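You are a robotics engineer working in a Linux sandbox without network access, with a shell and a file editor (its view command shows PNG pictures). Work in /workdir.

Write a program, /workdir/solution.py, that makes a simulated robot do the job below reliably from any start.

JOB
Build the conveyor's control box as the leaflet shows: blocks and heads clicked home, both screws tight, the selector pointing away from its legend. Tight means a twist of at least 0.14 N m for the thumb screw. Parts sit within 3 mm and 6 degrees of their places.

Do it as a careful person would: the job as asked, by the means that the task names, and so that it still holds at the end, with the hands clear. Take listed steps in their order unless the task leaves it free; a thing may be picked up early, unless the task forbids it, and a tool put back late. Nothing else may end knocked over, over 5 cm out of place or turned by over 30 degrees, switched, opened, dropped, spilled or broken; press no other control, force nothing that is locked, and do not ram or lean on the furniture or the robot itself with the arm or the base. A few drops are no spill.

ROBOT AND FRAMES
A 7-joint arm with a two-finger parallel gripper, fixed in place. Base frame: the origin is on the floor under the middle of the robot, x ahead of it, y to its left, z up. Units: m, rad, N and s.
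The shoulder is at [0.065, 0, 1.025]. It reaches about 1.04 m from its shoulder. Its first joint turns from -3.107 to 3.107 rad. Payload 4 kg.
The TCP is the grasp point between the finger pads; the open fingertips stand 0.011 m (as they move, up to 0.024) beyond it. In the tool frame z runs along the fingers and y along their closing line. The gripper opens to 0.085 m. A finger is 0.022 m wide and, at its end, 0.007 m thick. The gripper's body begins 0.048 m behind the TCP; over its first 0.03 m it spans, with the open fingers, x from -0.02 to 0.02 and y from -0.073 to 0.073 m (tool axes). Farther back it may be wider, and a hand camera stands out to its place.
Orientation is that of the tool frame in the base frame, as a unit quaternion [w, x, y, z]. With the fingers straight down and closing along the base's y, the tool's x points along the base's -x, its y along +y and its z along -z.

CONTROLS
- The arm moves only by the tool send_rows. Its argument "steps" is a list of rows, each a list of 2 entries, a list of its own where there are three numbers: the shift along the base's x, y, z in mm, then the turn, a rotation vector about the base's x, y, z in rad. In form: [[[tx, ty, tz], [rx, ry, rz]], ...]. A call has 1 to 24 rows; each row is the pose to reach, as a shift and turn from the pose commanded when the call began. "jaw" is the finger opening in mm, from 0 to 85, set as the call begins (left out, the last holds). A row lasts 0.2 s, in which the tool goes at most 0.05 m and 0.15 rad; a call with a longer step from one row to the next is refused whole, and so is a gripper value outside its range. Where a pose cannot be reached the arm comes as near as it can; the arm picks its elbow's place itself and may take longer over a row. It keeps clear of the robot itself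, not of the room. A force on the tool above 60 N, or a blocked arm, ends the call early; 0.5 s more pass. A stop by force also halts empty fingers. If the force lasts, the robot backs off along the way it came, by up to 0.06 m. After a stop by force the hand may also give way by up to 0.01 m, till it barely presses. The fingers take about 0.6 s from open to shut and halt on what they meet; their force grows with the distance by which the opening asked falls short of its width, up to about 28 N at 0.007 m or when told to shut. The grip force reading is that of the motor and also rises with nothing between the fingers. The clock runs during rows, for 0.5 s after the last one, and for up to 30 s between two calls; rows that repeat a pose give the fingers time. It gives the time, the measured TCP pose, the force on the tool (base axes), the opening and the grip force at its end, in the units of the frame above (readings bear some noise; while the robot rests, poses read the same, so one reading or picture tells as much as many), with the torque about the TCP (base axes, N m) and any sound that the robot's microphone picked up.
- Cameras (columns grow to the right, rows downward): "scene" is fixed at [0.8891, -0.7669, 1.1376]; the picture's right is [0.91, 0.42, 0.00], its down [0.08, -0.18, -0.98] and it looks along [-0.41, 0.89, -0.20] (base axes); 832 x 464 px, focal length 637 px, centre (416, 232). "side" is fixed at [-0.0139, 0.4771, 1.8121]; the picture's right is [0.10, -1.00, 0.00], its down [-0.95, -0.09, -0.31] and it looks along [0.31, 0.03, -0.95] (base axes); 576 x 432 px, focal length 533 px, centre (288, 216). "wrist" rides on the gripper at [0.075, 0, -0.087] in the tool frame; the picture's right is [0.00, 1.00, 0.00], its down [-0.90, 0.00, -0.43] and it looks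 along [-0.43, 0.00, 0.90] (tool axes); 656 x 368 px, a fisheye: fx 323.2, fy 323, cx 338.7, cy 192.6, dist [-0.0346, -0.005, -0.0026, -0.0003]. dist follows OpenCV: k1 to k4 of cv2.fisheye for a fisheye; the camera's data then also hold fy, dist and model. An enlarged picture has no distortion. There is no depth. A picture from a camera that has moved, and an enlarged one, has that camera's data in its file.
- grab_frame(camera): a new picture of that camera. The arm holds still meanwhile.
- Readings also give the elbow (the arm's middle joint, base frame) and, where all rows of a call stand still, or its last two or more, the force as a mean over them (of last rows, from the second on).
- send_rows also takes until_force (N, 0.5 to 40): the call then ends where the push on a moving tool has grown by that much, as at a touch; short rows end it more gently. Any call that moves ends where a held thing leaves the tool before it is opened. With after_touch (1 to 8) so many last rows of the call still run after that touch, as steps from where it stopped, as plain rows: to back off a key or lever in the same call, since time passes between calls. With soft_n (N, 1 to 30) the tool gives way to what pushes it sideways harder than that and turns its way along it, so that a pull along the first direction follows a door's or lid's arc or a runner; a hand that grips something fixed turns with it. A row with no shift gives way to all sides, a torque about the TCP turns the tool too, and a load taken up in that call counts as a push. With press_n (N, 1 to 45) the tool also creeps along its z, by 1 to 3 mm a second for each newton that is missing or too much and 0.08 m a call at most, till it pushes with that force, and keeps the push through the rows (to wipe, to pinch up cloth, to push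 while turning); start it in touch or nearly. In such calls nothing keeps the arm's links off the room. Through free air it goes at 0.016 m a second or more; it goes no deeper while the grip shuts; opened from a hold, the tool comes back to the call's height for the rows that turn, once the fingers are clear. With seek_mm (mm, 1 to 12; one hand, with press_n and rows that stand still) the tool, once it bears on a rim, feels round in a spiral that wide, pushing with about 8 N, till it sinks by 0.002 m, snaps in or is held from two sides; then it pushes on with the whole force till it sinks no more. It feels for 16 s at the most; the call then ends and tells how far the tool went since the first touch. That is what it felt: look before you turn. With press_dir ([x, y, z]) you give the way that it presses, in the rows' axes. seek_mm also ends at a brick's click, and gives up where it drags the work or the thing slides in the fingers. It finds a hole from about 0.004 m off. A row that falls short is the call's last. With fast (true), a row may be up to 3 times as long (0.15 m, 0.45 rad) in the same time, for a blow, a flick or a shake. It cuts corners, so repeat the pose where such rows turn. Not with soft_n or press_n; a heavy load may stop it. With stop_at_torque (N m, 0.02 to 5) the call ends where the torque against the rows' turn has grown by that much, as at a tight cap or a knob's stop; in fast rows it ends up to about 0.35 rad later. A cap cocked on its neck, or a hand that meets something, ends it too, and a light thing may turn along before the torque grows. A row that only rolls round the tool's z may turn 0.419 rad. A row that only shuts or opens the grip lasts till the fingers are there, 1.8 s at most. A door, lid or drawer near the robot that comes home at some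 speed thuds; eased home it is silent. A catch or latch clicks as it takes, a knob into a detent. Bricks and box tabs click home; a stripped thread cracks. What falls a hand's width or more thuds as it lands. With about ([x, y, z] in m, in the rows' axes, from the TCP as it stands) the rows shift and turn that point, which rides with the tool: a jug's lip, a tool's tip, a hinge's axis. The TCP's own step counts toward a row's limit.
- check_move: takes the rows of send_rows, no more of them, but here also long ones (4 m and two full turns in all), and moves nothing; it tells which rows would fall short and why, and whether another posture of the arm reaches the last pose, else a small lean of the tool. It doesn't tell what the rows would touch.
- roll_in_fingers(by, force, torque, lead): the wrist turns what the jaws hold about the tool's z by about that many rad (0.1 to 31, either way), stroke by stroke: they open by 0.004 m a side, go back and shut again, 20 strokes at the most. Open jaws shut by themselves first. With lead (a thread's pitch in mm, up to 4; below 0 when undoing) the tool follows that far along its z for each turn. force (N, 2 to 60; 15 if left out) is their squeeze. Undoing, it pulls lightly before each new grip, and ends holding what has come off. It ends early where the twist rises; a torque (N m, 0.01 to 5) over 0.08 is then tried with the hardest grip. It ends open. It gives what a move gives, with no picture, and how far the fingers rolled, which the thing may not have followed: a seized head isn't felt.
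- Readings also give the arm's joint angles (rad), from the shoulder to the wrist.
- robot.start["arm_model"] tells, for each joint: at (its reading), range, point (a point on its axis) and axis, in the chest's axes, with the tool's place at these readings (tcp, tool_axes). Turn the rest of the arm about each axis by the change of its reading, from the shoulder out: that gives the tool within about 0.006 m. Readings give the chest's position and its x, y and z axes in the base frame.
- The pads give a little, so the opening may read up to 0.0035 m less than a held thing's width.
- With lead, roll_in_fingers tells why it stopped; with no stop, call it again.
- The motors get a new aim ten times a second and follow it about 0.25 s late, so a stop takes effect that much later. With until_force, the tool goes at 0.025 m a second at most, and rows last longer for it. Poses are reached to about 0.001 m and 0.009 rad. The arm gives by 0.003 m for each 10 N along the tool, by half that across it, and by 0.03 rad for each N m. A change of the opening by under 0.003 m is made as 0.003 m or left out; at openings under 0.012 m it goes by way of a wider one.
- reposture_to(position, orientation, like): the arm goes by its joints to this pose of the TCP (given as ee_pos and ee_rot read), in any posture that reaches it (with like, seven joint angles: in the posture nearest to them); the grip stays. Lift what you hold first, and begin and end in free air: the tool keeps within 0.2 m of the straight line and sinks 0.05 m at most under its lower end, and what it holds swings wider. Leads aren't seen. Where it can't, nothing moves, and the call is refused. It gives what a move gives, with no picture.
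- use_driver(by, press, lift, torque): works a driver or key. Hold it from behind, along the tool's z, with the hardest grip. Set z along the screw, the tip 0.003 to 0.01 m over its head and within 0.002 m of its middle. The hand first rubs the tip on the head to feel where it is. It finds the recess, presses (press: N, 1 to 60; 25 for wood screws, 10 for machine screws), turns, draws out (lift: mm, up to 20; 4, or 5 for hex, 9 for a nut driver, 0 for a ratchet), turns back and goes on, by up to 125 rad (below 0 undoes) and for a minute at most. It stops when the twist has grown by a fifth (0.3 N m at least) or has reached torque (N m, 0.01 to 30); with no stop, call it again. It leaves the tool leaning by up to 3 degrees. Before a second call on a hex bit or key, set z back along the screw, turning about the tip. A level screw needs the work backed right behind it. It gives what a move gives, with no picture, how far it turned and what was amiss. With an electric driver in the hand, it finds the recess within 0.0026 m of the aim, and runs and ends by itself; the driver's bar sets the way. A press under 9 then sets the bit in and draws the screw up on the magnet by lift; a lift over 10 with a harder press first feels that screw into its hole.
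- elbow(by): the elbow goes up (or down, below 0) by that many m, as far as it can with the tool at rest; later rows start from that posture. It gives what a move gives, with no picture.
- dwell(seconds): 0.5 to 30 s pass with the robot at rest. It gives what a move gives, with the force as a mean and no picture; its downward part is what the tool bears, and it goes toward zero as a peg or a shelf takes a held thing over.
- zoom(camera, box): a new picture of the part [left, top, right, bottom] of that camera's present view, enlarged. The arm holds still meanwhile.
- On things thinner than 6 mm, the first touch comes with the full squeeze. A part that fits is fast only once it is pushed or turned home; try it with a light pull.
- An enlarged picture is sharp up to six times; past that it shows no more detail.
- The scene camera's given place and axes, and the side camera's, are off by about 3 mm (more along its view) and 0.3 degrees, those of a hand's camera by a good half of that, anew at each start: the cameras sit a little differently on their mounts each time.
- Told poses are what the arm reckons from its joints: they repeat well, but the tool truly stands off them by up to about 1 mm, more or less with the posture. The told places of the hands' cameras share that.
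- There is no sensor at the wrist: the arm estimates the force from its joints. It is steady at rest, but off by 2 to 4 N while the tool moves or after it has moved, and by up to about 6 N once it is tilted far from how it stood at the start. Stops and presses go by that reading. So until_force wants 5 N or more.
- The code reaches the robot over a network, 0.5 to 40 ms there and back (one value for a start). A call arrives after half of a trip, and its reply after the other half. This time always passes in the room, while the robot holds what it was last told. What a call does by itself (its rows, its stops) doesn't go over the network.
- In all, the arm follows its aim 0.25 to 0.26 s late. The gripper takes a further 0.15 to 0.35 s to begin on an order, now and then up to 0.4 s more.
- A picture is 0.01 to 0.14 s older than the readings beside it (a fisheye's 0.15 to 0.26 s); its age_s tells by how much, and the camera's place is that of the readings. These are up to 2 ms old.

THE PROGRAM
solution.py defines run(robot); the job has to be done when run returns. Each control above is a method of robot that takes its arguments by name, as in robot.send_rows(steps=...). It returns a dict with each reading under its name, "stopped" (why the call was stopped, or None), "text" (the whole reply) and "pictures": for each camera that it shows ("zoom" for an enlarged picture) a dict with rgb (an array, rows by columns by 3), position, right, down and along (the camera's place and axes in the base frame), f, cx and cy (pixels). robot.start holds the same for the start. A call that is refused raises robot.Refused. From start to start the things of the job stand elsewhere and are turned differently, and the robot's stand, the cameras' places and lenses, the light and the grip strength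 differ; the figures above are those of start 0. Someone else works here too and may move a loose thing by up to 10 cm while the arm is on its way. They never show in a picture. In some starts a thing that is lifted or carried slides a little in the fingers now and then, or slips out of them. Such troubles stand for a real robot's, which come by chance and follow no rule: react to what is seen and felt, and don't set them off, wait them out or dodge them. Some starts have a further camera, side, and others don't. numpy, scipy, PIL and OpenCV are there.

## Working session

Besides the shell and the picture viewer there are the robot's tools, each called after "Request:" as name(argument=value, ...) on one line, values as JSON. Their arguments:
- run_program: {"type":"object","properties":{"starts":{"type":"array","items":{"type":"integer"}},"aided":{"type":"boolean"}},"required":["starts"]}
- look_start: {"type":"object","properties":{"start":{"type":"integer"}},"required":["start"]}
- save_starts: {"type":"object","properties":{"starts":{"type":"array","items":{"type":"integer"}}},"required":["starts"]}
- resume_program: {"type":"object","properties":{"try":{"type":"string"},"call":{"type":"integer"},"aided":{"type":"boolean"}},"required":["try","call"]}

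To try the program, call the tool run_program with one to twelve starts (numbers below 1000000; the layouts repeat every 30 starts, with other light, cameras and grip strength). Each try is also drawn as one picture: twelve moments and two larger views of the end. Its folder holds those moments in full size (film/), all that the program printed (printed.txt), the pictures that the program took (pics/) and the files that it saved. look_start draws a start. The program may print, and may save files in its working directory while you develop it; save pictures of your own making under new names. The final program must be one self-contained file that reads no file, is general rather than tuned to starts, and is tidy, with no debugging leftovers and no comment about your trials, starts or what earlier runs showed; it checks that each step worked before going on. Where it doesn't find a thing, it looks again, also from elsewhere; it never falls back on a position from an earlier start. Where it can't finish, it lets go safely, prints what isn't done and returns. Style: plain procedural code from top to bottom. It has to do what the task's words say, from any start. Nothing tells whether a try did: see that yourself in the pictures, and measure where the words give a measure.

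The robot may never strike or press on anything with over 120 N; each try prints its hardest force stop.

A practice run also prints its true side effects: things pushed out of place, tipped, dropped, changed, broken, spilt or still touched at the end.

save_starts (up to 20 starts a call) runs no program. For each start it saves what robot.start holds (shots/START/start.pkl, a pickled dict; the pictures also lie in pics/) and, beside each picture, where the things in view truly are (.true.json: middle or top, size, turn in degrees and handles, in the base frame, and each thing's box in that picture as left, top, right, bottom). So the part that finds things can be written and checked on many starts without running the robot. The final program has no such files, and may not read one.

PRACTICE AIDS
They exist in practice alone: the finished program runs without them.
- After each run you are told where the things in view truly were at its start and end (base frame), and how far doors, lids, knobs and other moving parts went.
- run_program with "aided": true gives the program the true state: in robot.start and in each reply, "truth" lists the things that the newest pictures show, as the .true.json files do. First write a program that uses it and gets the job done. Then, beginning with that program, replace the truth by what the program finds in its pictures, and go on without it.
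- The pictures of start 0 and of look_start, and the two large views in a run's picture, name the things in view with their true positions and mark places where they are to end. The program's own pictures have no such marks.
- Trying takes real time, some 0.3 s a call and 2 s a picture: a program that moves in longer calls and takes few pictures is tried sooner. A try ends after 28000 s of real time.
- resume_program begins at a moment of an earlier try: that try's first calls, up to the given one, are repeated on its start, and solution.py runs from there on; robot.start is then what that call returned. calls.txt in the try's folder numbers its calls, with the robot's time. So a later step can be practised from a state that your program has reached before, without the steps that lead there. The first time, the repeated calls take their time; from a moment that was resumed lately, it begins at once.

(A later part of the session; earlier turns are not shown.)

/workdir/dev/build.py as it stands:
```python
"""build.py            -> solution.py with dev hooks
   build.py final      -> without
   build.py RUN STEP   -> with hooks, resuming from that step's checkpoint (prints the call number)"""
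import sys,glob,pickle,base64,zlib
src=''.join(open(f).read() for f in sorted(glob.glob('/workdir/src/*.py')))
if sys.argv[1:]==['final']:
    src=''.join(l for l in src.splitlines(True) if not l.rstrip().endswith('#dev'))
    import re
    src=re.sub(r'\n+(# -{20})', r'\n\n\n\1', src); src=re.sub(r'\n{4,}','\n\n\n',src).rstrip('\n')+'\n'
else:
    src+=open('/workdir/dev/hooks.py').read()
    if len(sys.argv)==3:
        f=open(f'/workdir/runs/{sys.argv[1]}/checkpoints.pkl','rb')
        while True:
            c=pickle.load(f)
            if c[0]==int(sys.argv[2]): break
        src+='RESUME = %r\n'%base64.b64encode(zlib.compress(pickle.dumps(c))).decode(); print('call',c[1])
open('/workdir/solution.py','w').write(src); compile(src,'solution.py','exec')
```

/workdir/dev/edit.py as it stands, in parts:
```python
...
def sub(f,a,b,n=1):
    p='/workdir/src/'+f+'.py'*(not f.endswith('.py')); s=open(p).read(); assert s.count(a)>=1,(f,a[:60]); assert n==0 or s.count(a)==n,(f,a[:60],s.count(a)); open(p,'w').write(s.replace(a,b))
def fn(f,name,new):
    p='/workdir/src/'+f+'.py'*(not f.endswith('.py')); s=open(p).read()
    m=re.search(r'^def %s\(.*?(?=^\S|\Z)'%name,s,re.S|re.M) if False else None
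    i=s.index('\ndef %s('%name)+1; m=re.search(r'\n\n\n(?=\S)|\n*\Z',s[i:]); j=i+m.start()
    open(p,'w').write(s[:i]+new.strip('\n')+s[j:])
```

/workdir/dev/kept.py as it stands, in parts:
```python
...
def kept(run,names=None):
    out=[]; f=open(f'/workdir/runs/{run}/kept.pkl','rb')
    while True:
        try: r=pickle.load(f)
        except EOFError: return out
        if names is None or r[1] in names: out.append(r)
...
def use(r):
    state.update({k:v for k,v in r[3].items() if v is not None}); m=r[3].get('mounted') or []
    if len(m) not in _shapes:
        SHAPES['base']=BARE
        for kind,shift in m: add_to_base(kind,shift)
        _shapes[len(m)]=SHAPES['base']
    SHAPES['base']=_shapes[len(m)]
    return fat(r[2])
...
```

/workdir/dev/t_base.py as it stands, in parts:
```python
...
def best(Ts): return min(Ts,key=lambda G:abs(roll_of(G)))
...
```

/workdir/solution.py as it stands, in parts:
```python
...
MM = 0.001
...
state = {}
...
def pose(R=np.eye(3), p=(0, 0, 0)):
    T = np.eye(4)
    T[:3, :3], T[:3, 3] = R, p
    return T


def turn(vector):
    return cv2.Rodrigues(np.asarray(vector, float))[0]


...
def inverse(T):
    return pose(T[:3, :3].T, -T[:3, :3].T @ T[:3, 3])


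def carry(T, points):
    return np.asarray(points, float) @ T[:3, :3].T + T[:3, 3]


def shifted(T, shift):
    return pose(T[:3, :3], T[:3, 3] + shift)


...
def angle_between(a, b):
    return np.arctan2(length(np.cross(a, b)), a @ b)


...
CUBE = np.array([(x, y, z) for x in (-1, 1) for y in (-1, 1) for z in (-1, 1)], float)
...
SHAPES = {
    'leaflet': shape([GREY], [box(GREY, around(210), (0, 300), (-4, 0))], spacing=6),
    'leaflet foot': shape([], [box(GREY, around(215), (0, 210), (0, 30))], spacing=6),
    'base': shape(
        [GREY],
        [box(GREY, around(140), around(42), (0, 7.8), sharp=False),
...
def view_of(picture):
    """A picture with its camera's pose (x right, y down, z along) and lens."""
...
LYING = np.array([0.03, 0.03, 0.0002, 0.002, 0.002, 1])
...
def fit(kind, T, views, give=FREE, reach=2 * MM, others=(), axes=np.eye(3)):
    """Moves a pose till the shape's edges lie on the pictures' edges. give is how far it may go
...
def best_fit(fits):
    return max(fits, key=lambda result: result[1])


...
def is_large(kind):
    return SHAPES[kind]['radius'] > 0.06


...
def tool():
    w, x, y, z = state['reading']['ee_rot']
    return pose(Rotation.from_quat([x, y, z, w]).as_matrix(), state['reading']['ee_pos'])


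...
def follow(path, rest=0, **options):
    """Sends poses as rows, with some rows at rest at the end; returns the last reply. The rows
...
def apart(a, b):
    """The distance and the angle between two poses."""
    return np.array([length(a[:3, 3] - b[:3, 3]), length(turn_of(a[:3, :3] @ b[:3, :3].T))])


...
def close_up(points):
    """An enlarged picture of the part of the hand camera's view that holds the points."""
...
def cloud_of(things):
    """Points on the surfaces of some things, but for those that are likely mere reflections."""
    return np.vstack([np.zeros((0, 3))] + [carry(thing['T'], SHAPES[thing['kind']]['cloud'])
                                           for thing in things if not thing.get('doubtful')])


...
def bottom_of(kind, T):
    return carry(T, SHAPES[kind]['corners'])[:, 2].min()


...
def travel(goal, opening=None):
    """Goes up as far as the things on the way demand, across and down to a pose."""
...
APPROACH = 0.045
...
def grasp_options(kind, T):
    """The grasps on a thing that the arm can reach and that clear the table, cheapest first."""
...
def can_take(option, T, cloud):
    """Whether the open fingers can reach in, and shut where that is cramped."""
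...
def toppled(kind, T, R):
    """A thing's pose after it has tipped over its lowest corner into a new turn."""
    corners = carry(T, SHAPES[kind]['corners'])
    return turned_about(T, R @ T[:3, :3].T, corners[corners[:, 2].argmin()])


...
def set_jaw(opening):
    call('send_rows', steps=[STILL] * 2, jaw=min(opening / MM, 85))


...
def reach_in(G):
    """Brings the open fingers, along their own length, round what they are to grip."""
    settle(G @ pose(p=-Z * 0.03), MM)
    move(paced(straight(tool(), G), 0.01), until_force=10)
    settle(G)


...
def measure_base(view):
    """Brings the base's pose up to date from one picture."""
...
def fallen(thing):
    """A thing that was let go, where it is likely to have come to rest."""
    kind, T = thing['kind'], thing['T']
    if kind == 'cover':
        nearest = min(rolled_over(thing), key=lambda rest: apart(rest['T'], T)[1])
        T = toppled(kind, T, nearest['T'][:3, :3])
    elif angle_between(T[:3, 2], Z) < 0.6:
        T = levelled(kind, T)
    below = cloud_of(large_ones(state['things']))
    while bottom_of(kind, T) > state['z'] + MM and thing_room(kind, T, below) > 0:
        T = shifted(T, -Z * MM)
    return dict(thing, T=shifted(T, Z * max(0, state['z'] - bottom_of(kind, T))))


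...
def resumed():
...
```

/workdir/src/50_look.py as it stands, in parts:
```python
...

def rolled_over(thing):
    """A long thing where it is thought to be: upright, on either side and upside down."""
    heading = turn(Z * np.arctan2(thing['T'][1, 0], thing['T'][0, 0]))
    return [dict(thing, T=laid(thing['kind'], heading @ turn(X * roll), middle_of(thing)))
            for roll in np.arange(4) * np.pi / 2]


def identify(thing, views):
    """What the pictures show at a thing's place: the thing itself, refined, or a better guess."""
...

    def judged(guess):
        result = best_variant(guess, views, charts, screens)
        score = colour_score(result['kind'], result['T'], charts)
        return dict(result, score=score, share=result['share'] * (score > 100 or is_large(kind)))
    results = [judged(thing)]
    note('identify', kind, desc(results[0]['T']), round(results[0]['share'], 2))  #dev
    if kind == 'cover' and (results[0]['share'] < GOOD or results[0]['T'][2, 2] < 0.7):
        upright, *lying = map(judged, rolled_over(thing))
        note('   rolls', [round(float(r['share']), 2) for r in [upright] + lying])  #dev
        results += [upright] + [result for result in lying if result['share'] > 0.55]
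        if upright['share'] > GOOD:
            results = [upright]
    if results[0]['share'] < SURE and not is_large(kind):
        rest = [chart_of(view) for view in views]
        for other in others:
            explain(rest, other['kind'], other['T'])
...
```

Request:
run_program(starts=[1,9,10,13,22])

```text
start 1: the program ran to its end; ended at 741 s after 261 calls; force stops 0; side effects: none; picture: runs/033_start1/film.png
truly, at the start (base frame, m): control box base middle [0.527, 0.123, 0.771], turned -85.0 degrees; control box cover middle [0.679, -0.284, 0.769], turned 70.0 degrees; green legend plate middle [0.448, 0.323, 0.742], turned -35.0 degrees; white legend plate middle [0.42, 0.262, 0.742], turned 129.0 degrees; yellow legend plate middle [0.497, 0.418, 0.742], turned -23.0 degrees; green contact block middle [0.443, 0.578, 0.756], turned 40.0 degrees; lamp block middle [0.554, 0.643, 0.756], turned 118.0 degrees; green contact block middle [0.341, 0.485, 0.756], turned 40.0 degrees; green contact block middle [0.646, 0.226, 0.756], turned -124.0 degrees; red contact block middle [0.634, 0.305, 0.756], turned -71.0 degrees; red contact block middle [0.436, 0.48, 0.756], turned -80.0 degrees; terminal block middle [0.359, 0.19, 0.754], turned -22.0 degrees; thumb screw middle [0.569, -0.138, 0.754], turned -147.0 degrees; thumb screw middle [0.376, 0.055, 0.754], turned -86.0 degrees; green button head middle [0.342, -0.086, 0.754], turned -132.0 degrees; selector head middle [0.394, -0.363, 0.761], turned 70.0 degrees
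truly, at the end (base frame, m): control box base middle [0.527, 0.123, 0.771], turned -85.0 degrees; control box cover middle [0.528, 0.112, 0.781], turned -85.0 degrees; green legend plate middle [0.448, 0.323, 0.742], turned -35.0 degrees; white legend plate middle [0.42, 0.262, 0.742], turned 129.0 degrees; yellow legend plate middle [0.497, 0.418, 0.742], turned -23.0 degrees; green contact block middle [0.443, 0.578, 0.756], turned 40.0 degrees; lamp block middle [0.554, 0.643, 0.756], turned 118.0 degrees; green contact block middle [0.341, 0.485, 0.756], turned 40.0 degrees; green contact block middle [0.646, 0.226, 0.756], turned -124.0 degrees; red contact block middle [0.634, 0.305, 0.756], turned -71.0 degrees; red contact block middle [0.436, 0.48, 0.756], turned -80.0 degrees; terminal block middle [0.359, 0.19, 0.754], turned -22.0 degrees; thumb screw middle [0.569, -0.138, 0.754], turned -147.0 degrees; thumb screw middle [0.376, 0.055, 0.754], turned -86.0 degrees; green button head middle [0.342, -0.086, 0.754], turned -132.0 degrees; selector head middle [0.394, -0.363, 0.761], turned 70.0 degrees
side 1 times 2
True

start 9: the program ran to its end; ended at 856 s after 298 calls; force stops 0; side effects: none; picture: runs/033_start9/film.png
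truly, at the start (base frame, m): control box base middle [0.287, 0.496, 0.771], turned -132.0 degrees; control box cover middle [0.673, 0.33, 0.769], turned 40.0 degrees; green legend plate middle [-0.072, 0.57, 0.742], turned 59.0 degrees; white legend plate middle [0.315, 0.668, 0.742], turned 30.0 degrees; yellow legend plate middle [0.133, 0.478, 0.742], turned 70.0 degrees; green contact block middle [0.109, 0.353, 0.756], turned 145.0 degrees; lamp block middle [0.071, 0.524, 0.756], turned 173.0 degrees; green contact block middle [0.186, 0.321, 0.756], turned 64.0 degrees; green contact block middle [0.238, 0.24, 0.756], turned -6.0 degrees; red contact block middle [0.087, 0.608, 0.756], turned 21.0 degrees; red contact block middle [0.021, 0.618, 0.756], turned -151.0 degrees; terminal block middle [0.138, 0.829, 0.754], turned 36.0 degrees; thumb screw middle [0.52, 0.451, 0.754], turned 119.0 degrees; thumb screw middle [0.362, 0.133, 0.754], turned -128.0 degrees; green button head middle [0.515, 0.064, 0.754], turned -136.0 degrees; selector head middle [0.326, 0.273, 0.761], turned 61.0 degrees
truly, at the end (base frame, m): control box base middle [0.287, 0.496, 0.771], turned -132.0 degrees; control box cover middle [0.28, 0.488, 0.781], turned -132.0 degrees; green legend plate middle [-0.072, 0.57, 0.742], turned 59.0 degrees; white legend plate middle [0.315, 0.668, 0.742], turned 30.0 degrees; yellow legend plate middle [0.133, 0.478, 0.742], turned 70.0 degrees; green contact block middle [0.109, 0.353, 0.756], turned 145.0 degrees; lamp block middle [0.071, 0.524, 0.756], turned 173.0 degrees; green contact block middle [0.186, 0.321, 0.756], turned 64.0 degrees; green contact block middle [0.238, 0.24, 0.756], turned -6.0 degrees; red contact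 block middle [0.087, 0.608, 0.756], turned 21.0 degrees; red contact block middle [0.021, 0.618, 0.756], turned -151.0 degrees; terminal block middle [0.138, 0.829, 0.754], turned 36.0 degrees; thumb screw middle [0.559, 0.42, 0.754], turned -15.0 degrees; thumb screw middle [0.362, 0.133, 0.754], turned -128.0 degrees; green button head middle [0.515, 0.064, 0.754], turned -136.0 degrees; selector head middle [0.326, 0.273, 0.761], turned 61.0 degrees
side -1 times 2
True

start 10: the program crashed; ended at 149 s after 53 calls; force stops 0; side effects: none; picture: runs/033_start10/film.png
truly, at the start (base frame, m): control box base middle [0.39, 0.477, 0.771], turned 45.0 degrees; control box cover middle [0.436, 0.337, 0.769], turned 38.0 degrees; green legend plate middle [0.168, 0.823, 0.745], turned -175.0 degrees; white legend plate middle [0.285, 0.641, 0.75], turned -137.0 degrees; yellow legend plate middle [0.059, 0.735, 0.742], turned -26.0 degrees; green contact block middle [0.014, 0.588, 0.756], turned 89.0 degrees; lamp block middle [0.246, 0.787, 0.756], turned -118.0 degrees; green contact block middle [0.204, 0.469, 0.756], turned -31.0 degrees; green contact block middle [0.148, 0.471, 0.756], turned 105.0 degrees; red contact block middle [0.165, 0.396, 0.756], turned -5.0 degrees; red contact block middle [0.222, 0.557, 0.756], turned 122.0 degrees; terminal block middle [0.132, 0.548, 0.754], turned 40.0 degrees; thumb screw middle [0.457, 0.215, 0.754], turned 30.0 degrees; thumb screw middle [0.294, 0.325, 0.754], turned 3.0 degrees; green button head middle [0.468, 0.091, 0.754], turned -146.0 degrees; selector head middle [0.563, 0.501, 0.761], turned 99.0 degrees
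truly, at the end (base frame, m): control box base middle [0.39, 0.477, 0.771], turned 45.0 degrees; control box cover middle [0.361, 0.321, 0.769], turned 41.0 degrees; green legend plate middle [0.168, 0.823, 0.745], turned -175.0 degrees; white legend plate middle [0.285, 0.641, 0.75], turned -137.0 degrees; yellow legend plate middle [0.059, 0.735, 0.742], turned -26.0 degrees; green contact block middle [0.014, 0.588, 0.756], turned 89.0 degrees; lamp block middle [0.246, 0.787, 0.756], turned -118.0 degrees; green contact block middle [0.204, 0.469, 0.756], turned -31.0 degrees; green contact block middle [0.148, 0.471, 0.756], turned 105.0 degrees; red contact block middle [0.165, 0.396, 0.756], turned -5.0 degrees; red contact block middle [0.222, 0.557, 0.756], turned 122.0 degrees; terminal block middle [0.132, 0.548, 0.754], turned 40.0 degrees; thumb screw middle [0.457, 0.215, 0.754], turned 30.0 degrees; thumb screw middle [0.294, 0.325, 0.754], turned 3.0 degrees; green button head middle [0.468, 0.091, 0.754], turned -146.0 degrees; selector head middle [0.563, 0.501, 0.761], turned 99.0 degrees
Traceback (most recent call last):
  File "solution.py", line 2364, in run
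    thing = tip(thing, side)
  File "solution.py", line 2350, in tip
    grip(thing, way, views); go_up(0.02); set_down(way['place'])
    ~~~~^^^^^^^^^^^^^^^^^^^
  File "solution.py", line 1774, in grip
    T = look_again(thing, views)
  File "solution.py", line 1748, in look_again
    raise Mishap(f'the {kind} has been moved')
<run_path>.Mishap: the cover has been moved

start 13: the program crashed; ended at 154 s after 56 calls; force stops 0; side effects: none; picture: runs/033_start13/film.png
truly, at the start (base frame, m): control box base middle [0.505, -0.019, 0.771], turned -92.0 degrees; control box cover middle [0.581, -0.366, 0.769], turned -120.0 degrees; green legend plate middle [0.543, 0.256, 0.758], turned -123.0 degrees; white legend plate middle [0.391, -0.002, 0.742], turned -127.0 degrees; yellow legend plate middle [0.652, 0.308, 0.742], turned 141.0 degrees; green contact block middle [0.452, 0.266, 0.756], turned -62.0 degrees; lamp block middle [0.453, 0.334, 0.756], turned -53.0 degrees; green contact block middle [0.616, 0.087, 0.756], turned -127.0 degrees; green contact block middle [0.455, 0.213, 0.756], turned -157.0 degrees; red contact block middle [0.344, 0.328, 0.756], turned 28.0 degrees; red contact block middle [0.533, 0.492, 0.756], turned 29.0 degrees; terminal block middle [0.589, 0.416, 0.754], turned -102.0 degrees; thumb screw middle [0.622, -0.042, 0.754], turned -99.0 degrees; thumb screw middle [0.399, -0.114, 0.754], turned -66.0 degrees; green button head middle [0.371, -0.246, 0.754], turned -129.0 degrees; selector head middle [0.302, -0.165, 0.761], turned 12.0 degrees
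truly, at the end (base frame, m): control box base middle [0.505, -0.019, 0.771], turned -92.0 degrees; control box cover middle [0.572, -0.418, 0.769], turned -121.0 degrees; green legend plate middle [0.543, 0.256, 0.758], turned -123.0 degrees; white legend plate middle [0.391, -0.002, 0.742], turned -127.0 degrees; yellow legend plate middle [0.652, 0.308, 0.742], turned 141.0 degrees; green contact block middle [0.452, 0.266, 0.756], turned -62.0 degrees; lamp block middle [0.453, 0.334, 0.756], turned -53.0 degrees; green contact block middle [0.616, 0.087, 0.756], turned -127.0 degrees; green contact block middle [0.455, 0.213, 0.756], turned -157.0 degrees; red contact block middle [0.344, 0.328, 0.756], turned 28.0 degrees; red contact block middle [0.533, 0.492, 0.756], turned 29.0 degrees; terminal block middle [0.589, 0.416, 0.754], turned -102.0 degrees; thumb screw middle [0.622, -0.042, 0.754], turned -99.0 degrees; thumb screw middle [0.399, -0.114, 0.754], turned -66.0 degrees; green button head middle [0.371, -0.246, 0.754], turned -129.0 degrees; selector head middle [0.302, -0.165, 0.761], turned 12.0 degrees
Traceback (most recent call last):
  File "solution.py", line 2364, in run
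    thing = tip(thing, side)
  File "solution.py", line 2350, in tip
    grip(thing, way, views); go_up(0.02); set_down(way['place'])
    ~~~~^^^^^^^^^^^^^^^^^^^
  File "solution.py", line 1774, in grip
    T = look_again(thing, views)
  File "solution.py", line 1748, in look_again
    raise Mishap(f'the {kind} has been moved')
<run_path>.Mishap: the cover has been moved

start 22: the program ran to its end; ended at 1562 s after 495 calls; force stops 0; side effects: none; picture: runs/033_start22/film.png
truly, at the start (base frame, m): control box base middle [0.531, 0.057, 0.771], turned -90.0 degrees; control box cover middle [0.643, -0.124, 0.769], turned 80.0 degrees; green legend plate middle [0.419, 0.132, 0.742], turned 36.0 degrees; white legend plate middle [0.414, 0.448, 0.742], turned 91.0 degrees; yellow legend plate middle [0.618, 0.169, 0.742], turned -178.0 degrees; green contact block middle [0.513, 0.46, 0.756], turned -137.0 degrees; lamp block middle [0.41, 0.36, 0.756], turned -172.0 degrees; green contact block middle [0.347, 0.139, 0.756], turned 141.0 degrees; green contact block middle [0.357, -0.028, 0.756], turned 143.0 degrees; red contact block middle [0.484, -0.116, 0.756], turned 48.0 degrees; red contact block middle [0.53, 0.327, 0.756], turned -126.0 degrees; terminal block middle [0.372, 0.284, 0.754], turned 151.0 degrees; thumb screw middle [0.407, -0.082, 0.754], turned 59.0 degrees; thumb screw middle [0.558, -0.158, 0.754], turned 121.0 degrees; green button head middle [0.416, -0.314, 0.754], turned 30.0 degrees; selector head middle [0.501, -0.485, 0.761], turned -55.0 degrees
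truly, at the end (base frame, m): control box base middle [0.531, 0.057, 0.771], turned -90.0 degrees; control box cover middle [0.531, 0.045, 0.781], turned -90.0 degrees; green legend plate middle [0.419, 0.132, 0.742], turned 36.0 degrees; white legend plate middle [0.414, 0.448, 0.742], turned 91.0 degrees; yellow legend plate middle [0.618, 0.169, 0.742], turned -178.0 degrees; green contact block middle [0.513, 0.46, 0.756], turned -137.0 degrees; lamp block middle [0.41, 0.36, 0.756], turned -172.0 degrees; green contact block middle [0.347, 0.139, 0.756], turned 141.0 degrees; green contact block middle [0.357, -0.028, 0.756], turned 143.0 degrees; red contact block middle [0.484, -0.116, 0.756], turned 48.0 degrees; red contact block middle [0.53, 0.327, 0.756], turned -126.0 degrees; terminal block middle [0.372, 0.284, 0.754], turned 151.0 degrees; thumb screw middle [0.407, -0.082, 0.754], turned 59.0 degrees; thumb screw middle [0.558, -0.158, 0.754], turned 121.0 degrees; green button head middle [0.416, -0.314, 0.754], turned 30.0 degrees; selector head middle [0.501, -0.485, 0.761], turned -55.0 degrees
side -1 times 2
Trying again: the cover does not go on its seat
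True
```

```bash
cd /workdir; for s in 22 9 1; do echo == $s; sed -n '/TIPPED/,$p' runs/033_start$s/log.txt | grep -v -E "elbow|seated|before grip|identify base" | cut -c1-130; done
```

```text
== 22
69 TIPPED [ 379.5 -461.7  769.7] yaw -70.3 tilt 90.0
74 identify cover [ 379.7 -460.8  769.8] yaw -72.0 tilt 89.7 0.7
74    rolls [0.23, 0.41, 0.48, 0.7]
74    searched 3 cover [ 379.7 -460.8  769.8] yaw -72.0 tilt 89.7 0.7 15790
79 gripped 53.9 36.8 [-0.6, 1.0, 0.1] [-0.3   0.06 -0.6 ]
83 in hand [-0.8  0.6  2. ] [ 0.  -0.3 -0.1] 0.89 0.68
88 touch [ 0.45 -0.16 -0.58] [0.1, 1.0, 0.8]
91 TIPPED [ 374.5 -486.4  794.2] yaw 108.0 tilt 179.7
91 #### side -1 times 2
120 survey [('leaflet', '[728.9  22.5 747.3] yaw -86.7 tilt 60.0', 70607), ('drilled rack', '[ 489.1 -270.3  741.1] yaw 89.9 tilt 
125 identify cover [ 371.8 -489.9  739. ] yaw 108.0 tilt 2.2 0.32
125    rolls [0.26, 0.38, 0.62, 0.5]
125    searched 3 cover [ 374.7 -502.9  799.2] yaw 108.0 tilt 179.8 0.62 9668
125 plan 0.14 width 60/74 lean 0.0 roll -0.25 [ 367.2 -488.7  787.9] yaw 108.0 tilt 111.4
131 gripped 60.1 36.3 [-0.4, -0.6, 0.9] [ 0.52 -0.05  0.42]
135 in hand [-0.1 -0.   6.6] [-0.1 -0.5 -0.2] 0.86 0.64
137 touch [ 0.16 -0.14 -2.  ] [-1.7, 0.3, 3.4]
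146 identify cover [ 345.5 -480.   772.4] yaw 107.2 tilt 96.0 0.21
146    rolls [0.14, 0.21, 0.23, 0.08]
146    searched 2 cover [ 345.5 -480.   772.4] yaw 107.2 tilt 96.0 0.21 9196
146 find: not there cover
172 survey [('leaflet', '[728.9  22.7 747.4] yaw -86.7 tilt 60.0', 68830), ('drilled rack', '[ 489.1 -270.2  741.1] yaw -90.1 tilt
177 identify cover [ 359.6 -475.7  746.2] yaw 107.2 tilt 1.1 0.24
177    rolls [0.24, 0.35, 0.44, 0.57]
177    searched 3 cover [ 387.5 -467.1  770.3] yaw 107.2 tilt 90.2 0.57 13105
177 plan 0.09 width 54/68 lean 0.0 roll -0.26 [ 372.4 -463.5  755.1] yaw -72.8 tilt 30.0
185 gripped 53.9 37.0 [0.8, -0.5, 1.3] [-0.38 -0.37  0.42]
189 in hand [0.8 0.4 2. ] [ 0.   0.1 -0.3] 0.85 0.71
194 touch [-0.29  0.16 -1.05] [2.1, -0.1, 0.9]
203 identify cover [ 365.5 -469.5  740.4] yaw -73.2 tilt 0.0 0.27
203    rolls [0.27, 0.26, 0.47, 0.36]
203    searched 2 cover [ 365.5 -469.5  740.4] yaw -73.2 tilt 0.0 0.27 12022
203 find: not there cover
231 survey [('leaflet', '[728.9  22.7 747.3] yaw -86.7 tilt 60.0', 55645), ('cover', '[ 363.5 -471.3  738.2] yaw -73.6 tilt 0.0', 
236 identify cover [ 365.9 -468.3  738.4] yaw -73.3 tilt 1.9 0.32
236    rolls [0.47, 0.52, 0.68, 0.42]
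236    searched 3 cover [ 364.7 -468.   798.3] yaw -73.3 tilt 179.7 0.68 11462
236 plan 0.14 width 60/74 lean 0.0 roll -0.29 [ 360.4 -467.   788. ] yaw -73.3 tilt 111.3
243 gripped 60.1 36.9 [0.5, -0.5, 0.9] [ 0.01 -0.06 -0.18]
247 in hand [ 1.3 -1.7  0.2] [-0.1 -1.3 -0. ] 0.74 0.74
252 touch [-0.21 -0.1  -0.54] [0.5, 0.8, 1.7]
260 identify cover [ 343.6 -469.9  768.8] yaw -74.7 tilt 86.6 0.2
260    rolls [0.21, 0.16, 0.27, 0.2]
260    searched 3 cover [ 373.3 -461.7  745.3] yaw -74.7 tilt 1.6 0.21 11307
260 find: not there cover
289 survey [('leaflet', '[728.7  22.7 747.4] yaw -86.6 tilt 60.0', 56636), ('drilled rack', '[ 489.2 -270.   741.4] yaw -90.1 tilt
294 identify cover [ 360.  -465.7  746.1] yaw 105.4 tilt 0.0 0.23
294    rolls [0.23, 0.36, 0.41, 0.6]
294    searched 3 cover [ 389.  -457.7  770. ] yaw 105.3 tilt 90.2 0.6 13745
298 identify cover [ 388.7 -458.   770. ] yaw -74.7 tilt 90.2 0.59
298    rolls [0.22, 0.59, 0.37, 0.32]
298    searched 4 cover [ 338.4 -508.2  983.2] yaw -74.7 tilt 0.0 0.81 32876
302 identify cover [ 336.5 -508.3  983.8] yaw -74.8 tilt 0.0 0.1
302    rolls [0.06, 0.06, 0.05, 0.05]
302    searched 2 cover [ 337.1 -508.3  744.6] yaw -79.2 tilt 0.0 0.06 2135
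302 find: not there cover
329 survey [('leaflet', '[728.7  22.7 747.7] yaw -86.6 tilt 60.0', 63244), ('cover', '[ 360.3 -465.   743.5] yaw -74.8 tilt 0.0', 
334 identify cover [ 360.8 -465.4  745.8] yaw -74.6 tilt 1.0 0.22
334    rolls [0.22, 0.58, 0.4, 0.35]
334    searched 3 cover [ 389.  -457.6  770. ] yaw -74.7 tilt 90.2 0.58 13499
334 plan 0.09 width 54/68 lean 0.0 roll -0.31 [ 378.5 -484.3  755. ] yaw 105.3 tilt 30.0
340 gripped 53.9 36.9 [1.1, -1.0, -0.6] [-0.23  0.55  0.37]
344 in hand [-0.9  0.7  1.7] [ 0.1  0.  -0.2] 0.86 0.64
346 touch [ 0.38 -0.03 -0.37] [0.1, 2.2, -1.2]
354 identify cover [ 370.  -486.4  737.4] yaw 105.4 tilt 3.6 0.24
354    rolls [0.24, 0.36, 0.48, 0.24]
354    searched 2 cover [ 370.  -486.4  737.4] yaw 105.4 tilt 3.6 0.24 10901
354 find: not there cover
381 survey [('leaflet', '[728.9  22.6 747.4] yaw -86.6 tilt 60.0', 52709), ('drilled rack', '[ 489.2 -270.6  741.4] yaw 89.9 tilt 
386 identify cover [ 371.1 -489.1  739.7] yaw 105.4 tilt 2.4 0.32
386    rolls [0.32, 0.4, 0.8, 0.45]
386    searched 3 cover [ 369.7 -488.3  799.4] yaw 105.4 tilt 179.8 0.8 10273
386 plan 0.14 width 60/74 lean 0.0 roll -0.3 [ 366.4 -487.6  788. ] yaw 105.4 tilt 111.3
395 gripped 60.1 37.0 [0.0, 1.9, 0.2] [-0.59 -0.17  0.03]
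399 in hand [-0.8  0.1  7. ] [-0.1 -0.4 -0.3] 0.93 0.7
403 touch [-0.04 -0.47 -2.62] [0.5, -0.6, 3.3]
412 identify cover [ 348.3 -492.3  772.3] yaw 105.1 tilt 96.0 0.21
412    rolls [0.13, 0.21, 0.24, 0.08]
412    searched 2 cover [ 348.3 -492.3  772.3] yaw 105.1 tilt 96.0 0.21 8396
412 find: not there cover
439 survey [('leaflet', '[729.   22.5 747.2] yaw -86.6 tilt 60.0', 41722), ('drilled rack', '[ 489.3 -270.2  741.3] yaw -90.1 tilt
444 identify cover [ 367.  -487.7  746. ] yaw 105.0 tilt 0.8 0.27
444    rolls [0.27, 0.73, 0.5, 0.26]
444    searched 3 cover [ 338.8 -495.2  769.9] yaw 105.1 tilt 89.8 0.73 12747
444 plan 0.09 width 54/68 lean 0.0 roll -0.29 [ 378.6 -484.3  755. ] yaw 105.1 tilt 29.6
453 gripped 53.9 36.5 [-0.3, -1.0, 2.6] [ 0.37 -0.24  0.49]
457 in hand [-0.1 -1.6  0.1] [-0.1 -1.1 -0.3] 0.76 0.76
459 touch [ 0.26 -0.15  1.47] [1.9, 1.4, 0.6]
462 MISHAP the cover does not go on its seat
472 identify cover [ 370.7 -486.3  739.7] yaw 104.0 tilt 0.0 0.75
472 plan 0.97 width 60/74 lean 0.0 roll -0.32 False
477 gripped 60.1 36.9 [0.0, 0.9, 4.6] [-0.02  0.34  0.56]
481 base [-0.24  0.47] 0.17 0.64 2
483 in hand [-1.   0.2 -0.1] [-0.1 -0.2 -0.3] 0.64 0.64
488 touch [-0.75  0.17  0.21] [-0.3, 0.0, -1.7]
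495 identify cover [531.8  55.6 751.8] yaw -89.8 tilt 0.0 0.66
== 9
65 TIPPED [391.6 422.2 770.9] yaw 40.3 tilt 90.0
70 identify cover [391.7 422.2 770.5] yaw 41.8 tilt 89.6 0.71
70    rolls [0.23, 0.23, 0.49, 0.71]
70    searched 3 cover [391.7 422.2 770.5] yaw 41.8 tilt 89.6 0.71 18520
76 gripped 54.1 41.9 [1.3, -1.4, 0.5] [ 0.08 -0.07 -0.17]
80 in hand [-1.4  1.1  0.1] [-0.  -1.4 -0.3] 0.75 0.75
82 touch [-0.63  0.15  1.16] [2.2, -0.1, -2.0]
85 TIPPED [374.4 441.7 795.4] yaw 41.8 tilt 179.6
85 #### side -1 times 2
112 survey [('leaflet', '[465.7 602.7 748.4] yaw -45.6 tilt 60.0', 41542), ('cover', '[374.9 442.8 743.5] yaw 43.6 tilt 0.0', 1443
116 identify cover [374.6 442.2 746. ] yaw 43.5 tilt 0.0 0.47
116    rolls [0.36, 0.33, 0.62, 0.53]
116    searched 3 cover [368. 436. 800.] yaw 43.5 tilt 179.8 0.62 16527
116 plan 0.14 width 60/74 lean 0.0 roll -0.2 [406.3 407.2 789.1] yaw 43.5 tilt 111.3
122 gripped 60.0 42.2 [1.8, -1.4, -0.2] [-0.61  0.2  -0.27]
126 in hand [-0.   1.2  5.8] [ 0.1 -0.2 -0.1] 0.95 0.72
129 touch [ 0.43 -0.25 -3.79] [-0.1, -2.8, -1.9]
137 identify cover [423.6 402.  772.2] yaw 43.8 tilt 93.0 0.23
137    rolls [0.18, 0.11, 0.25, 0.23]
137    searched 2 cover [423.6 402.  772.2] yaw 43.8 tilt 93.0 0.23 10715
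137 find: not there cover
164 survey [('leaflet', '[465.9 602.5 748.3] yaw -45.6 tilt 60.0', 69748), ('cover', '[414.6 411.5 747.4] yaw 43.6 tilt 0.0', 1603
168 identify cover [414.  411.6 746.9] yaw 43.7 tilt 1.2 0.24
168    rolls [0.23, 0.59, 0.44, 0.37]
168    searched 3 cover [394.2 432.5 771.2] yaw 43.7 tilt 90.3 0.59 17623
168 plan 0.09 width 54/68 lean 0.01 roll -0.1 [406.2 408.8 756.2] yaw 43.7 tilt 30.1
176 gripped 54.1 42.2 [0.0, -2.3, -0.1] [-0.21  0.26 -0.02]
181 in hand [0.1 0.9 0.1] [ 0.  -1.4  0.2] 0.73 0.73
185 touch [-0.09  0.28  0.5 ] [1.4, -0.1, -1.9]
193 identify cover [401.3 412.8 740.9] yaw 45.1 tilt 0.0 0.29
193    rolls [0.35, 0.31, 0.81, 0.36]
193    searched 3 cover [401.5 411.7 799.6] yaw 45.1 tilt 179.8 0.81 17074
193 plan 0.14 width 60/74 lean 0.0 roll -0.09 [464.  407.1 789.1] yaw 45.1 tilt 111.3
199 gripped 60.0 41.8 [2.6, -0.6, 0.9] [-0.41  0.28 -0.23]
203 in hand [-0.  -0.1  0.2] [-0.1 -0.6 -0.1] 0.85 0.85
208 touch [ 0.78  0.97 -1.54] [2.2, -1.6, -1.4]
216 identify cover [475.6 400.6 773.7] yaw 44.9 tilt 87.9 0.2
216    rolls [0.19, 0.19, 0.27, 0.2]
216    searched 2 cover [475.6 400.6 773.7] yaw 44.9 tilt 87.9 0.2 13250
216 find: not there cover
245 survey [('leaflet', '[466.  602.7 748.3] yaw -45.6 tilt 60.0', 48837), ('cover', '[459.7 412.5 747.8] yaw 44.5 tilt 0.0', 1079
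249 identify cover [459.8 412.6 747. ] yaw 44.5 tilt 0.8 0.28
249    rolls [0.28, 0.61, 0.51, 0.76]
249    searched 4 cover [480.3 391.9 771. ] yaw 44.5 tilt 89.7 0.76 18714
249 plan 0.09 width 54/68 lean 0.0 roll -0.02 [454.8 416.1 755.9] yaw 44.5 tilt 29.6
255 gripped 54.1 42.1 [-0.2, -1.8, -0.4] [-0.45  0.35  0.13]
259 in hand [0.  0.1 0. ] [ 0.1 -0.5  0.1] 0.86 0.86
264 touch [-0.45  0.39  2.76] [-0.1, -3.7, -3.1]
272 identify cover [458.6 411.7 740.9] yaw 44.4 tilt 0.0 0.8
272 plan 0.5 width 60/74 lean 0.0 roll -0.03 False
279 gripped 60.0 42.2 [0.8, -1.2, 0.9] [-0.15  0.05  0.39]
283 base [ 0.21 -0.14] 0.14 0.7 2
285 in hand [ 1.2 -0.2  0.2] [ 0.1 -0.3  0.1] 0.7 0.7
291 touch [ 0.15 -0.16 -0.08] [-0.4, -1.5, -2.1]
298 identify cover [286.9 495.7 752.9] yaw -131.6 tilt 0.0 0.69
== 1
71 TIPPED [656.6 -76.9 769.7] yaw -20.2 tilt 90.0
77 identify cover [646.2 -72.6 760.6] yaw -19.4 tilt 84.6 0.27
77    rolls [0.16, 0.27, 0.2, 0.16]
77    searched 2 cover [646.2 -72.6 760.6] yaw -19.4 tilt 84.6 0.27 15004
77 find: not there cover
105 survey [('leaflet', '[750.  196.3 746.6] yaw -87.6 tilt 60.0', 58173), ('cover', '[648.8 -98.6 746. ] yaw -18.8 tilt 0.0', 167
109 identify cover [648.8 -99.7 745.9] yaw -19.0 tilt 0.0 0.26
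109    rolls [0.26, 0.73, 0.49, 0.6]
109    searched 4 cover [658.3 -71.9 769.7] yaw -19.0 tilt 89.6 0.73 19390
115 gripped 54.0 38.6 [-0.5, 0.4, 2.3] [-0.12 -0.17  0.09]
119 in hand [ 1.3 -1.2  0.2] [-0.1 -0.4  0. ] 0.83 0.83
122 touch [0.6  0.13 0.61] [-0.2, 0.3, 2.2]
125 TIPPED [ 647.9 -101.9  794.1] yaw -19.0 tilt 179.6
125 #### side 1 times 2
153 survey [('leaflet', '[750.  196.6 746.6] yaw -87.5 tilt 60.0', 56825), ('cover', '[ 646.5 -101.9  743.6] yaw -20.7 tilt 0.0', 
157 identify cover [ 646.6 -102.6  744.7] yaw -20.8 tilt 0.0 0.5
157    rolls [0.35, 0.41, 0.87, 0.49]
157    searched 3 cover [ 646.5 -102.5  798.6] yaw -20.8 tilt 180.0 0.87 16720
157 plan 0.26 width 60/74 lean 0.0 roll -0.19 [ 684.  -108.6  787.2] yaw -20.8 tilt 111.3
165 gripped 60.1 37.9 [-0.1, 0.9, -0.7] [0.38 0.52 0.11]
169 in hand [-0.9  0.8  5.9] [ 0.  -0.2 -0. ] 0.96 0.71
174 touch [ 0.84 -0.17 -2.84] [1.6, 0.8, 3.0]
182 identify cover [ 681.  -122.2  770.5] yaw -20.9 tilt 90.6 0.12
182    rolls [0.13, 0.12, 0.16, 0.12]
182    searched 2 cover [690.7 -96.6 746.3] yaw -20.4 tilt 0.0 0.13 10807
182 find: not there cover
208 survey [('leaflet', '[750.3 196.3 745.8] yaw -87.5 tilt 60.0', 59497), ('cover', '[ 685.8 -108.5  745.2] yaw -20.4 tilt 0.0', 
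213 identify cover [ 686.3 -108.2  746.1] yaw -20.4 tilt 0.0 0.24
213    rolls [0.24, 0.58, 0.5, 0.75]
213    searched 4 cover [ 676. -136.  770.] yaw -20.4 tilt 89.7 0.75 18123
213 plan 0.09 width 54/68 lean 0.01 roll -0.18 [688.6 -96.7 754.5] yaw -20.4 tilt 29.5
219 gripped 54.0 39.0 [0.9, 0.4, 2.0] [ 0.45 -0.49  0.46]
223 in hand [-1.3 -0.8  0.2] [-0.  -0.6  0.1] 0.73 0.73
228 touch [ 0.25 -0.06  1.39] [1.8, 2.6, 4.0]
237 identify cover [ 686.6 -105.1  739.8] yaw -20.9 tilt 0.0 0.81
237 plan 0.14 width 60/74 lean 0.0 roll -0.2 False
245 gripped 60.1 38.6 [3.6, -0.1, 0.4] [-0.24 -0.03  0.04]
249 base [-0.45 -0.08] -0.0 0.72 2
251 in hand [-0.4 -0.2 -0.1] [ 0.1 -0.  -0.1] 0.65 0.65
254 touch [-0.28  0.49  0.2 ] [1.7, 1.2, -3.1]
261 identify cover [526.8 123.  751.9] yaw -84.7 tilt 0.0 0.67
```

```bash
cd /workdir; export OPENBLAS_NUM_THREADS=1; cat > /tmp/e.py <<'EOF'
exec(open('/workdir/dev/edit.py').read())
fn('50_look', 'rolled_over', '''
def rolled_over(T):
    """A cover laid on the table where it is: upright, on a side, upside down and on its other."""
    centre, heading = SHAPES['cover']['solids'][1]['middle'], np.arctan2(T[1, 0], T[0, 0])
    turns = [turn(Z * heading) @ turn(X * roll) for roll in np.arange(4) * np.pi / 2]
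    poses = [pose(R, carry(T, centre) - R @ centre) for R in turns]
    return [shifted(T, Z * (state['z'] - bottom_of('cover', T))) for T in poses]


def tumbled(thing, views, screens):
    """The four ways up of a cover, at the place near its own where one of them fits best."""
    across = np.cross(Z, thing['T'][:3, 0])
    T, _ = best_fit(fit('cover', shifted(start, across * shift * MM), views, LYING, 4 * MM, screens)
                    for start in rolled_over(thing['T'])[:2] for shift in range(-30, 31, 5))
    return [dict(thing, T=T) for T in rolled_over(T)]
''')
sub('50_look', "map(judged, rolled_over(thing))", "map(judged, tumbled(thing, views, screens))")
sub('50_look', """        return dict(result, score=score, share=result['share'] * (score > 100 or is_large(kind)))
""", """        real = ((score > 100 or is_large(kind))
                and bottom_of(result['kind'], result['T']) < state['z'] + 0.12)
        return dict(result, score=score, share=result['share'] * real)
""")
sub('70_work', """        nearest = min(rolled_over(thing), key=lambda rest: apart(rest['T'], T)[1])
        T = toppled(kind, T, nearest['T'][:3, :3])
""", """        T = toppled(kind, T, min(rolled_over(T), key=lambda rest: apart(rest, T)[1])[:3, :3])
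""")
EOF
python3 /tmp/e.py; sed -n '/^def inspect/,/^def locate_base/p' src/50_look.py; cat > dev/cover_eval.py <<'EOF'
exec(open('/workdir/dev/kept.py').read())
def desc(T): return '%s yaw %.1f tilt %.1f zaxis %s' % ((T[:3, 3] * 1000).round(1), np.degrees(np.arctan2(T[1, 0], T[0, 0])), np.degrees(angle_between(Z, T[:3, 2])), T[:3,2].round(1))
for run in sys.argv[1:]:
    for r in kept(run,['inspect']):
        if run.startswith('031') and not 250<r[0]<480: continue
        if r[2][1]['kind']!='cover' or r[0]<66: continue
        views,thing,others=use(r)
        state.update(things=[thing]+others, base=[o for o in others if o['kind']=='base'][0], vary=0, held=None)
        out=[]; note=lambda *a: out.append(str(a[1])) if a[0]=='   rolls' else None
        t=time.time(); res=identify(thing,views)
        print(run[4:],r[0],' '.join(out),desc(res['T']),round(float(res['share']),2),'%.0fs'%(time.time()-t),flush=True)
EOF
(python3 dev/cover_eval.py 033_start22 031_start120 032_start9 > /tmp/c1.txt 2>&1 &) ; (python3 dev/cover_eval.py 033_start9 033_start1 032_start2 032_start7 032_start1 032_start10 > /tmp/c2.txt 2>&1 &)
cat > dev/pull_test.py <<'EOF'


def run(robot):
    robot.start['pictures'] = robot.grab_frame(camera='wrist')['pictures']
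    lens = view_of(robot.start['pictures']['wrist'])
    state.update(robot=robot, reading=robot.start, aim=None, snaps=0, pops=0, held=None, lens=lens)
    resumed()
    kind, seat = 'green block', np.array([11, 0, 12.5]) * MM
    base, cloud = state['base'], cloud_of(state['things'])
    T = base['T'] @ pose(p=seat)
    way = next((option for option in grasp_options(kind, T) if can_take(option, T, cloud)), None)
    hold = pose(p=seat) @ inverse(way['H'])
    travel(base['T'] @ hold @ pose(p=-Z * APPROACH), way['opening'])
    measure_base(close_up(carry(base['T'], seat + CUBE * (0.055, 0.05, 0))))
    reach_in(base['T'] @ hold)
    set_jaw(0)
    for _ in range(4):
        reply = follow([shifted(tool(), Z * 2 * MM)], 2)
        print(reply['ee_pos'], reply['ft_force'], [l for l in reply['text'].splitlines() if 'heard' in l])
EOF
python3 dev/build.py 031_start122 7; cat dev/pull_test.py >> solution.py
```

```text
def inspect(thing):
    """Looks closely at a thing and brings its entry up to date; returns the pictures."""
    for _ in range(3):
        views, before = stereo(thing), middle_of(thing)
        keep('inspect', (views, thing, things_but(thing)))  #dev
        result = identify(thing, views) if views else dict(share=0)
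        if result['share'] < FAIR:
            break
        thing.update(result)
        if length(middle_of(thing) - before) < 0.02:
            refit_rack(thing, views)
            return views
    if thing is not state['base']:
        state['things'] = things_but(thing)
    raise Mishap(f"the {thing['kind']} is not where it was")


def locate_base():
call 217
```

Request:
resume_program(try="031_start122", call=217)

```text
start 122: the program ran to its end; ended at 446 s after 16 calls; force stops 0; side effects: contact is still touched; picture: runs/034_start122/film.png
truly, at the start (base frame, m): control box base middle [0.459, 0.05, 0.771], turned -91.0 degrees; control box cover middle [0.61, -0.174, 0.769], turned -96.0 degrees; green legend plate middle [0.423, 0.513, 0.742], turned 164.0 degrees; white legend plate middle [0.57, -0.005, 0.742], turned -88.0 degrees; yellow legend plate middle [0.345, 0.474, 0.742], turned 18.0 degrees; green contact block middle [0.371, 0.139, 0.756], turned -131.0 degrees; lamp block middle [0.55, 0.108, 0.756], turned -45.0 degrees; green contact block middle [0.427, 0.276, 0.756], turned 165.0 degrees; green contact block middle [0.306, 0.153, 0.756], turned -154.0 degrees; red contact block middle [0.379, 0.382, 0.756], turned 57.0 degrees; red contact block middle [0.311, 0.346, 0.756], turned -17.0 degrees; terminal block middle [0.374, 0.198, 0.754], turned -151.0 degrees; thumb screw middle [0.367, -0.028, 0.754], turned -63.0 degrees; thumb screw middle [0.373, 0.02, 0.754], turned -115.0 degrees; green button head middle [0.511, -0.331, 0.754], turned -105.0 degrees; selector head middle [0.339, -0.196, 0.761], turned -120.0 degrees
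truly, at the end (base frame, m): control box base middle [0.459, 0.05, 0.771], turned -91.0 degrees; control box cover middle [0.61, -0.174, 0.769], turned -96.0 degrees; green legend plate middle [0.423, 0.513, 0.742], turned 164.0 degrees; white legend plate middle [0.57, -0.005, 0.742], turned -88.0 degrees; yellow legend plate middle [0.345, 0.474, 0.742], turned 18.0 degrees; green contact block middle [0.459, 0.109, 0.769], turned -91.0 degrees; lamp block middle [0.459, 0.087, 0.769], turned 89.0 degrees; green contact block middle [0.458, 0.038, 0.776], turned -91.0 degrees; green contact block middle [0.459, 0.061, 0.769], turned -91.0 degrees; red contact block middle [0.458, -0.009, 0.769], turned -91.0 degrees; red contact block middle [0.458, 0.013, 0.769], turned 89.0 degrees; terminal block middle [0.457, -0.03, 0.766], turned 89.0 degrees; thumb screw middle [0.367, -0.028, 0.754], turned -63.0 degrees; thumb screw middle [0.373, 0.02, 0.754], turned -115.0 degrees; green button head middle [0.511, -0.331, 0.754], turned -105.0 degrees; selector head middle [0.339, -0.196, 0.761], turned -120.0 degrees
[0.4582, 0.0389, 0.7878] [4.4, 0.5, -5.2] []
[0.4574, 0.0384, 0.7916] [1.5, 0.7, -1.7] ['heard: pop']
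[0.4576, 0.0382, 0.7936] [0.6, -0.5, -1.0] []
[0.4575, 0.0381, 0.7954] [2.2, 0.8, -0.9] []
```

```bash
cat /tmp/c1.txt /tmp/c2.txt
```

```text
start22 74 [0.19, 0.56, 0.48, 0.68] [ 379.7 -460.8  769.7] yaw -72.0 tilt 89.7 zaxis [1.  0.3 0. ] 0.68 16s
start22 125 [0.32, 0.45, 0.8, 0.5] [ 370.3 -489.1  798.8] yaw 108.0 tilt 179.8 zaxis [-0. -0. -1.] 0.8 20s
start22 146 [0.18, 0.67, 0.32, 0.54] [ 335.5 -483.1  769.9] yaw 107.3 tilt 90.1 zaxis [ 1.   0.3 -0. ] 0.67 18s
start22 177 [0.19, 0.67, 0.35, 0.55] [ 336.1 -482.9  770. ] yaw 107.2 tilt 89.7 zaxis [1.  0.3 0. ] 0.67 23s
start22 203 [0.3, 0.5, 0.79, 0.47] [ 364.2 -468.1  798.7] yaw -73.3 tilt 179.8 zaxis [-0. -0. -1.] 0.79 24s
start22 236 [0.32, 0.52, 0.83, 0.46] [ 364.7 -468.1  798.4] yaw -73.3 tilt 179.8 zaxis [-0. -0. -1.] 0.83 19s
start22 260 [0.19, 0.55, 0.37, 0.68] [ 336.6 -471.8  769.9] yaw -74.6 tilt 90.1 zaxis [ 1.   0.3 -0. ] 0.68 16s
start22 294 [0.19, 0.69, 0.49, 0.57] [ 337.  -471.9  769.8] yaw -74.7 tilt 89.7 zaxis [1.  0.3 0. ] 0.69 22s
start22 298 [0.19, 0.56, 0.35, 0.68] [ 336.7 -472.2  769.7] yaw -74.7 tilt 89.7 zaxis [1.  0.3 0. ] 0.68 21s
start22 302 [0.2, 0.47, 0.39, 0.61] [ 342.  -493.6  766.6] yaw -74.7 tilt 90.4 zaxis [ 1.   0.3 -0. ] 0.61 19s
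start22 334 [0.19, 0.54, 0.47, 0.67] [ 337.1 -471.9  769.7] yaw -74.7 tilt 89.7 zaxis [1.  0.3 0. ] 0.67 23s
start22 354 [0.32, 0.47, 0.78, 0.53] [ 369.6 -487.5  798.5] yaw 105.4 tilt 179.8 zaxis [-0. -0. -1.] 0.78 26s
start22 386 [0.32, 0.44, 0.76, 0.49] [ 369.7 -488.2  799.4] yaw 105.4 tilt 179.8 zaxis [ 0. -0. -1.] 0.76 27s
start22 412 [0.19, 0.66, 0.33, 0.56] [ 338.3 -495.   769.9] yaw 105.2 tilt 90.1 zaxis [ 1.   0.3 -0. ] 0.66 20s
start22 444 [0.19, 0.7, 0.34, 0.59] [ 338.8 -495.2  769.9] yaw 105.1 tilt 89.7 zaxis [1.  0.3 0. ] 0.7 22s
start22 472  [ 370.7 -486.3  739.6] yaw 104.0 tilt 0.0 zaxis [-0.  0.  1.] 0.73 6s
start22 495  [531.8  55.6 751.8] yaw -89.8 tilt 0.0 zaxis [-0.  0.  1.] 0.65 6s
start120 255 [0.05, 0.07, 0.08, 0.08] [471.7 353.8 741.4] yaw 172.5 tilt 0.0 zaxis [ 0. -0.  1.] 0.05 88s
start120 285 [0.26, 0.71, 0.55, 0.8] [558.7 316.5 768.9] yaw -19.1 tilt 89.9 zaxis [0.3 0.9 0. ] 0.8 28s
start9 70 [0.2, 0.55, 0.34, 0.68] [391.7 422.2 770.5] yaw 41.8 tilt 89.6 zaxis [-0.7  0.7  0. ] 0.68 23s
start9 116 [0.37, 0.52, 0.61, 0.53] [382.6 449.8 800. ] yaw -136.5 tilt 179.8 zaxis [ 0.  0. -1.] 0.61 25s
start9 137 [0.24, 0.61, 0.42, 0.71] [431.6 393.6 771. ] yaw 43.7 tilt 89.7 zaxis [-0.7  0.7  0. ] 0.71 23s
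start9 168 [0.23, 0.58, 0.42, 0.71] [431.3 393.6 770.8] yaw 43.7 tilt 89.5 zaxis [-0.7  0.7  0. ] 0.71 28s
start9 193 [0.36, 0.49, 0.78, 0.52] [401.4 411.7 799.6] yaw 45.1 tilt 179.8 zaxis [ 0.  0. -1.] 0.78 22s
start9 216 [0.25, 0.59, 0.46, 0.71] [480.7 391.9 771. ] yaw 44.5 tilt 89.8 zaxis [-0.7  0.7  0. ] 0.71 21s
start9 249 [0.23, 0.59, 0.43, 0.73] [480.3 391.9 770.9] yaw 44.5 tilt 89.7 zaxis [-0.7  0.7  0. ] 0.73 27s
start9 272  [458.6 411.7 740.9] yaw 44.4 tilt 0.0 zaxis [-0.  0.  1.] 0.79 5s
start9 298  [286.9 495.7 752.9] yaw -131.6 tilt 0.0 zaxis [-0. -0.  1.] 0.68 5s
start1 77 [0.23, 0.69, 0.36, 0.56] [658.3 -72.  769.6] yaw -19.0 tilt 89.4 zaxis [-0.3 -0.9  0. ] 0.69 22s
start1 109 [0.22, 0.71, 0.38, 0.61] [658.3 -71.9 769.6] yaw -19.0 tilt 89.6 zaxis [-0.3 -0.9  0. ] 0.71 27s
start1 157 [0.36, 0.52, 0.85, 0.49] [ 646.5 -102.6  798.6] yaw -20.8 tilt 180.0 zaxis [ 0. -0. -1.] 0.85 31s
start1 182 [0.21, 0.69, 0.43, 0.72] [ 676.  -135.9  769.9] yaw -20.4 tilt 89.6 zaxis [0.3 0.9 0. ] 0.72 26s
start1 213 [0.22, 0.58, 0.4, 0.72] [ 676.1 -136.   770. ] yaw -20.4 tilt 89.6 zaxis [0.3 0.9 0. ] 0.72 24s
start1 237  [ 686.6 -105.1  739.8] yaw -20.9 tilt 0.0 zaxis [-0.  0.  1.] 0.8 8s
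start1 261  [526.8 123.  751.9] yaw -84.7 tilt 0.0 zaxis [-0.  0.  1.] 0.65 5s
start2 103 [0.22, 0.73, 0.4, 0.61] [ 615.5 -135.3  769.7] yaw -5.4 tilt 89.6 zaxis [-0.1 -1.   0. ] 0.73 30s
start2 127 [0.72, 0.49, 0.8, 0.52] [ 616.1 -114.7  740.2] yaw -6.0 tilt 0.0 zaxis [-0. -0.  1.] 0.72 29s
start2 131  [ 616.3 -114.8  740.2] yaw -6.1 tilt 0.0 zaxis [-0. -0.  1.] 0.75 5s
start2 156  [459.   49.1 752.2] yaw -90.9 tilt 0.0 zaxis [-0. -0.  1.] 0.67 7s
start7 107 [0.21, 0.72, 0.37, 0.58] [275.6 484.6 772.3] yaw -102.3 tilt 89.4 zaxis [-1.   0.2  0. ] 0.72 37s
start7 128 [0.71, 0.27, 0.74, 0.29] [245.8 466.5 742.3] yaw 76.6 tilt 3.9 zaxis [ 0.1 -0.   1. ] 0.71 35s
```

```bash
cd /workdir; pkill -f cover_eval; export OPENBLAS_NUM_THREADS=1; python3 dev/build.py final; awk 'length>100' solution.py; python3 /tmp/lint.py; cp solution.py /tmp/final_035.py; cp -r src /tmp/src_035; python3 dev/build.py
```

```text
unused ['run']
unused imports []
grips_of undefined [] unused [] shadows ['grip']
```

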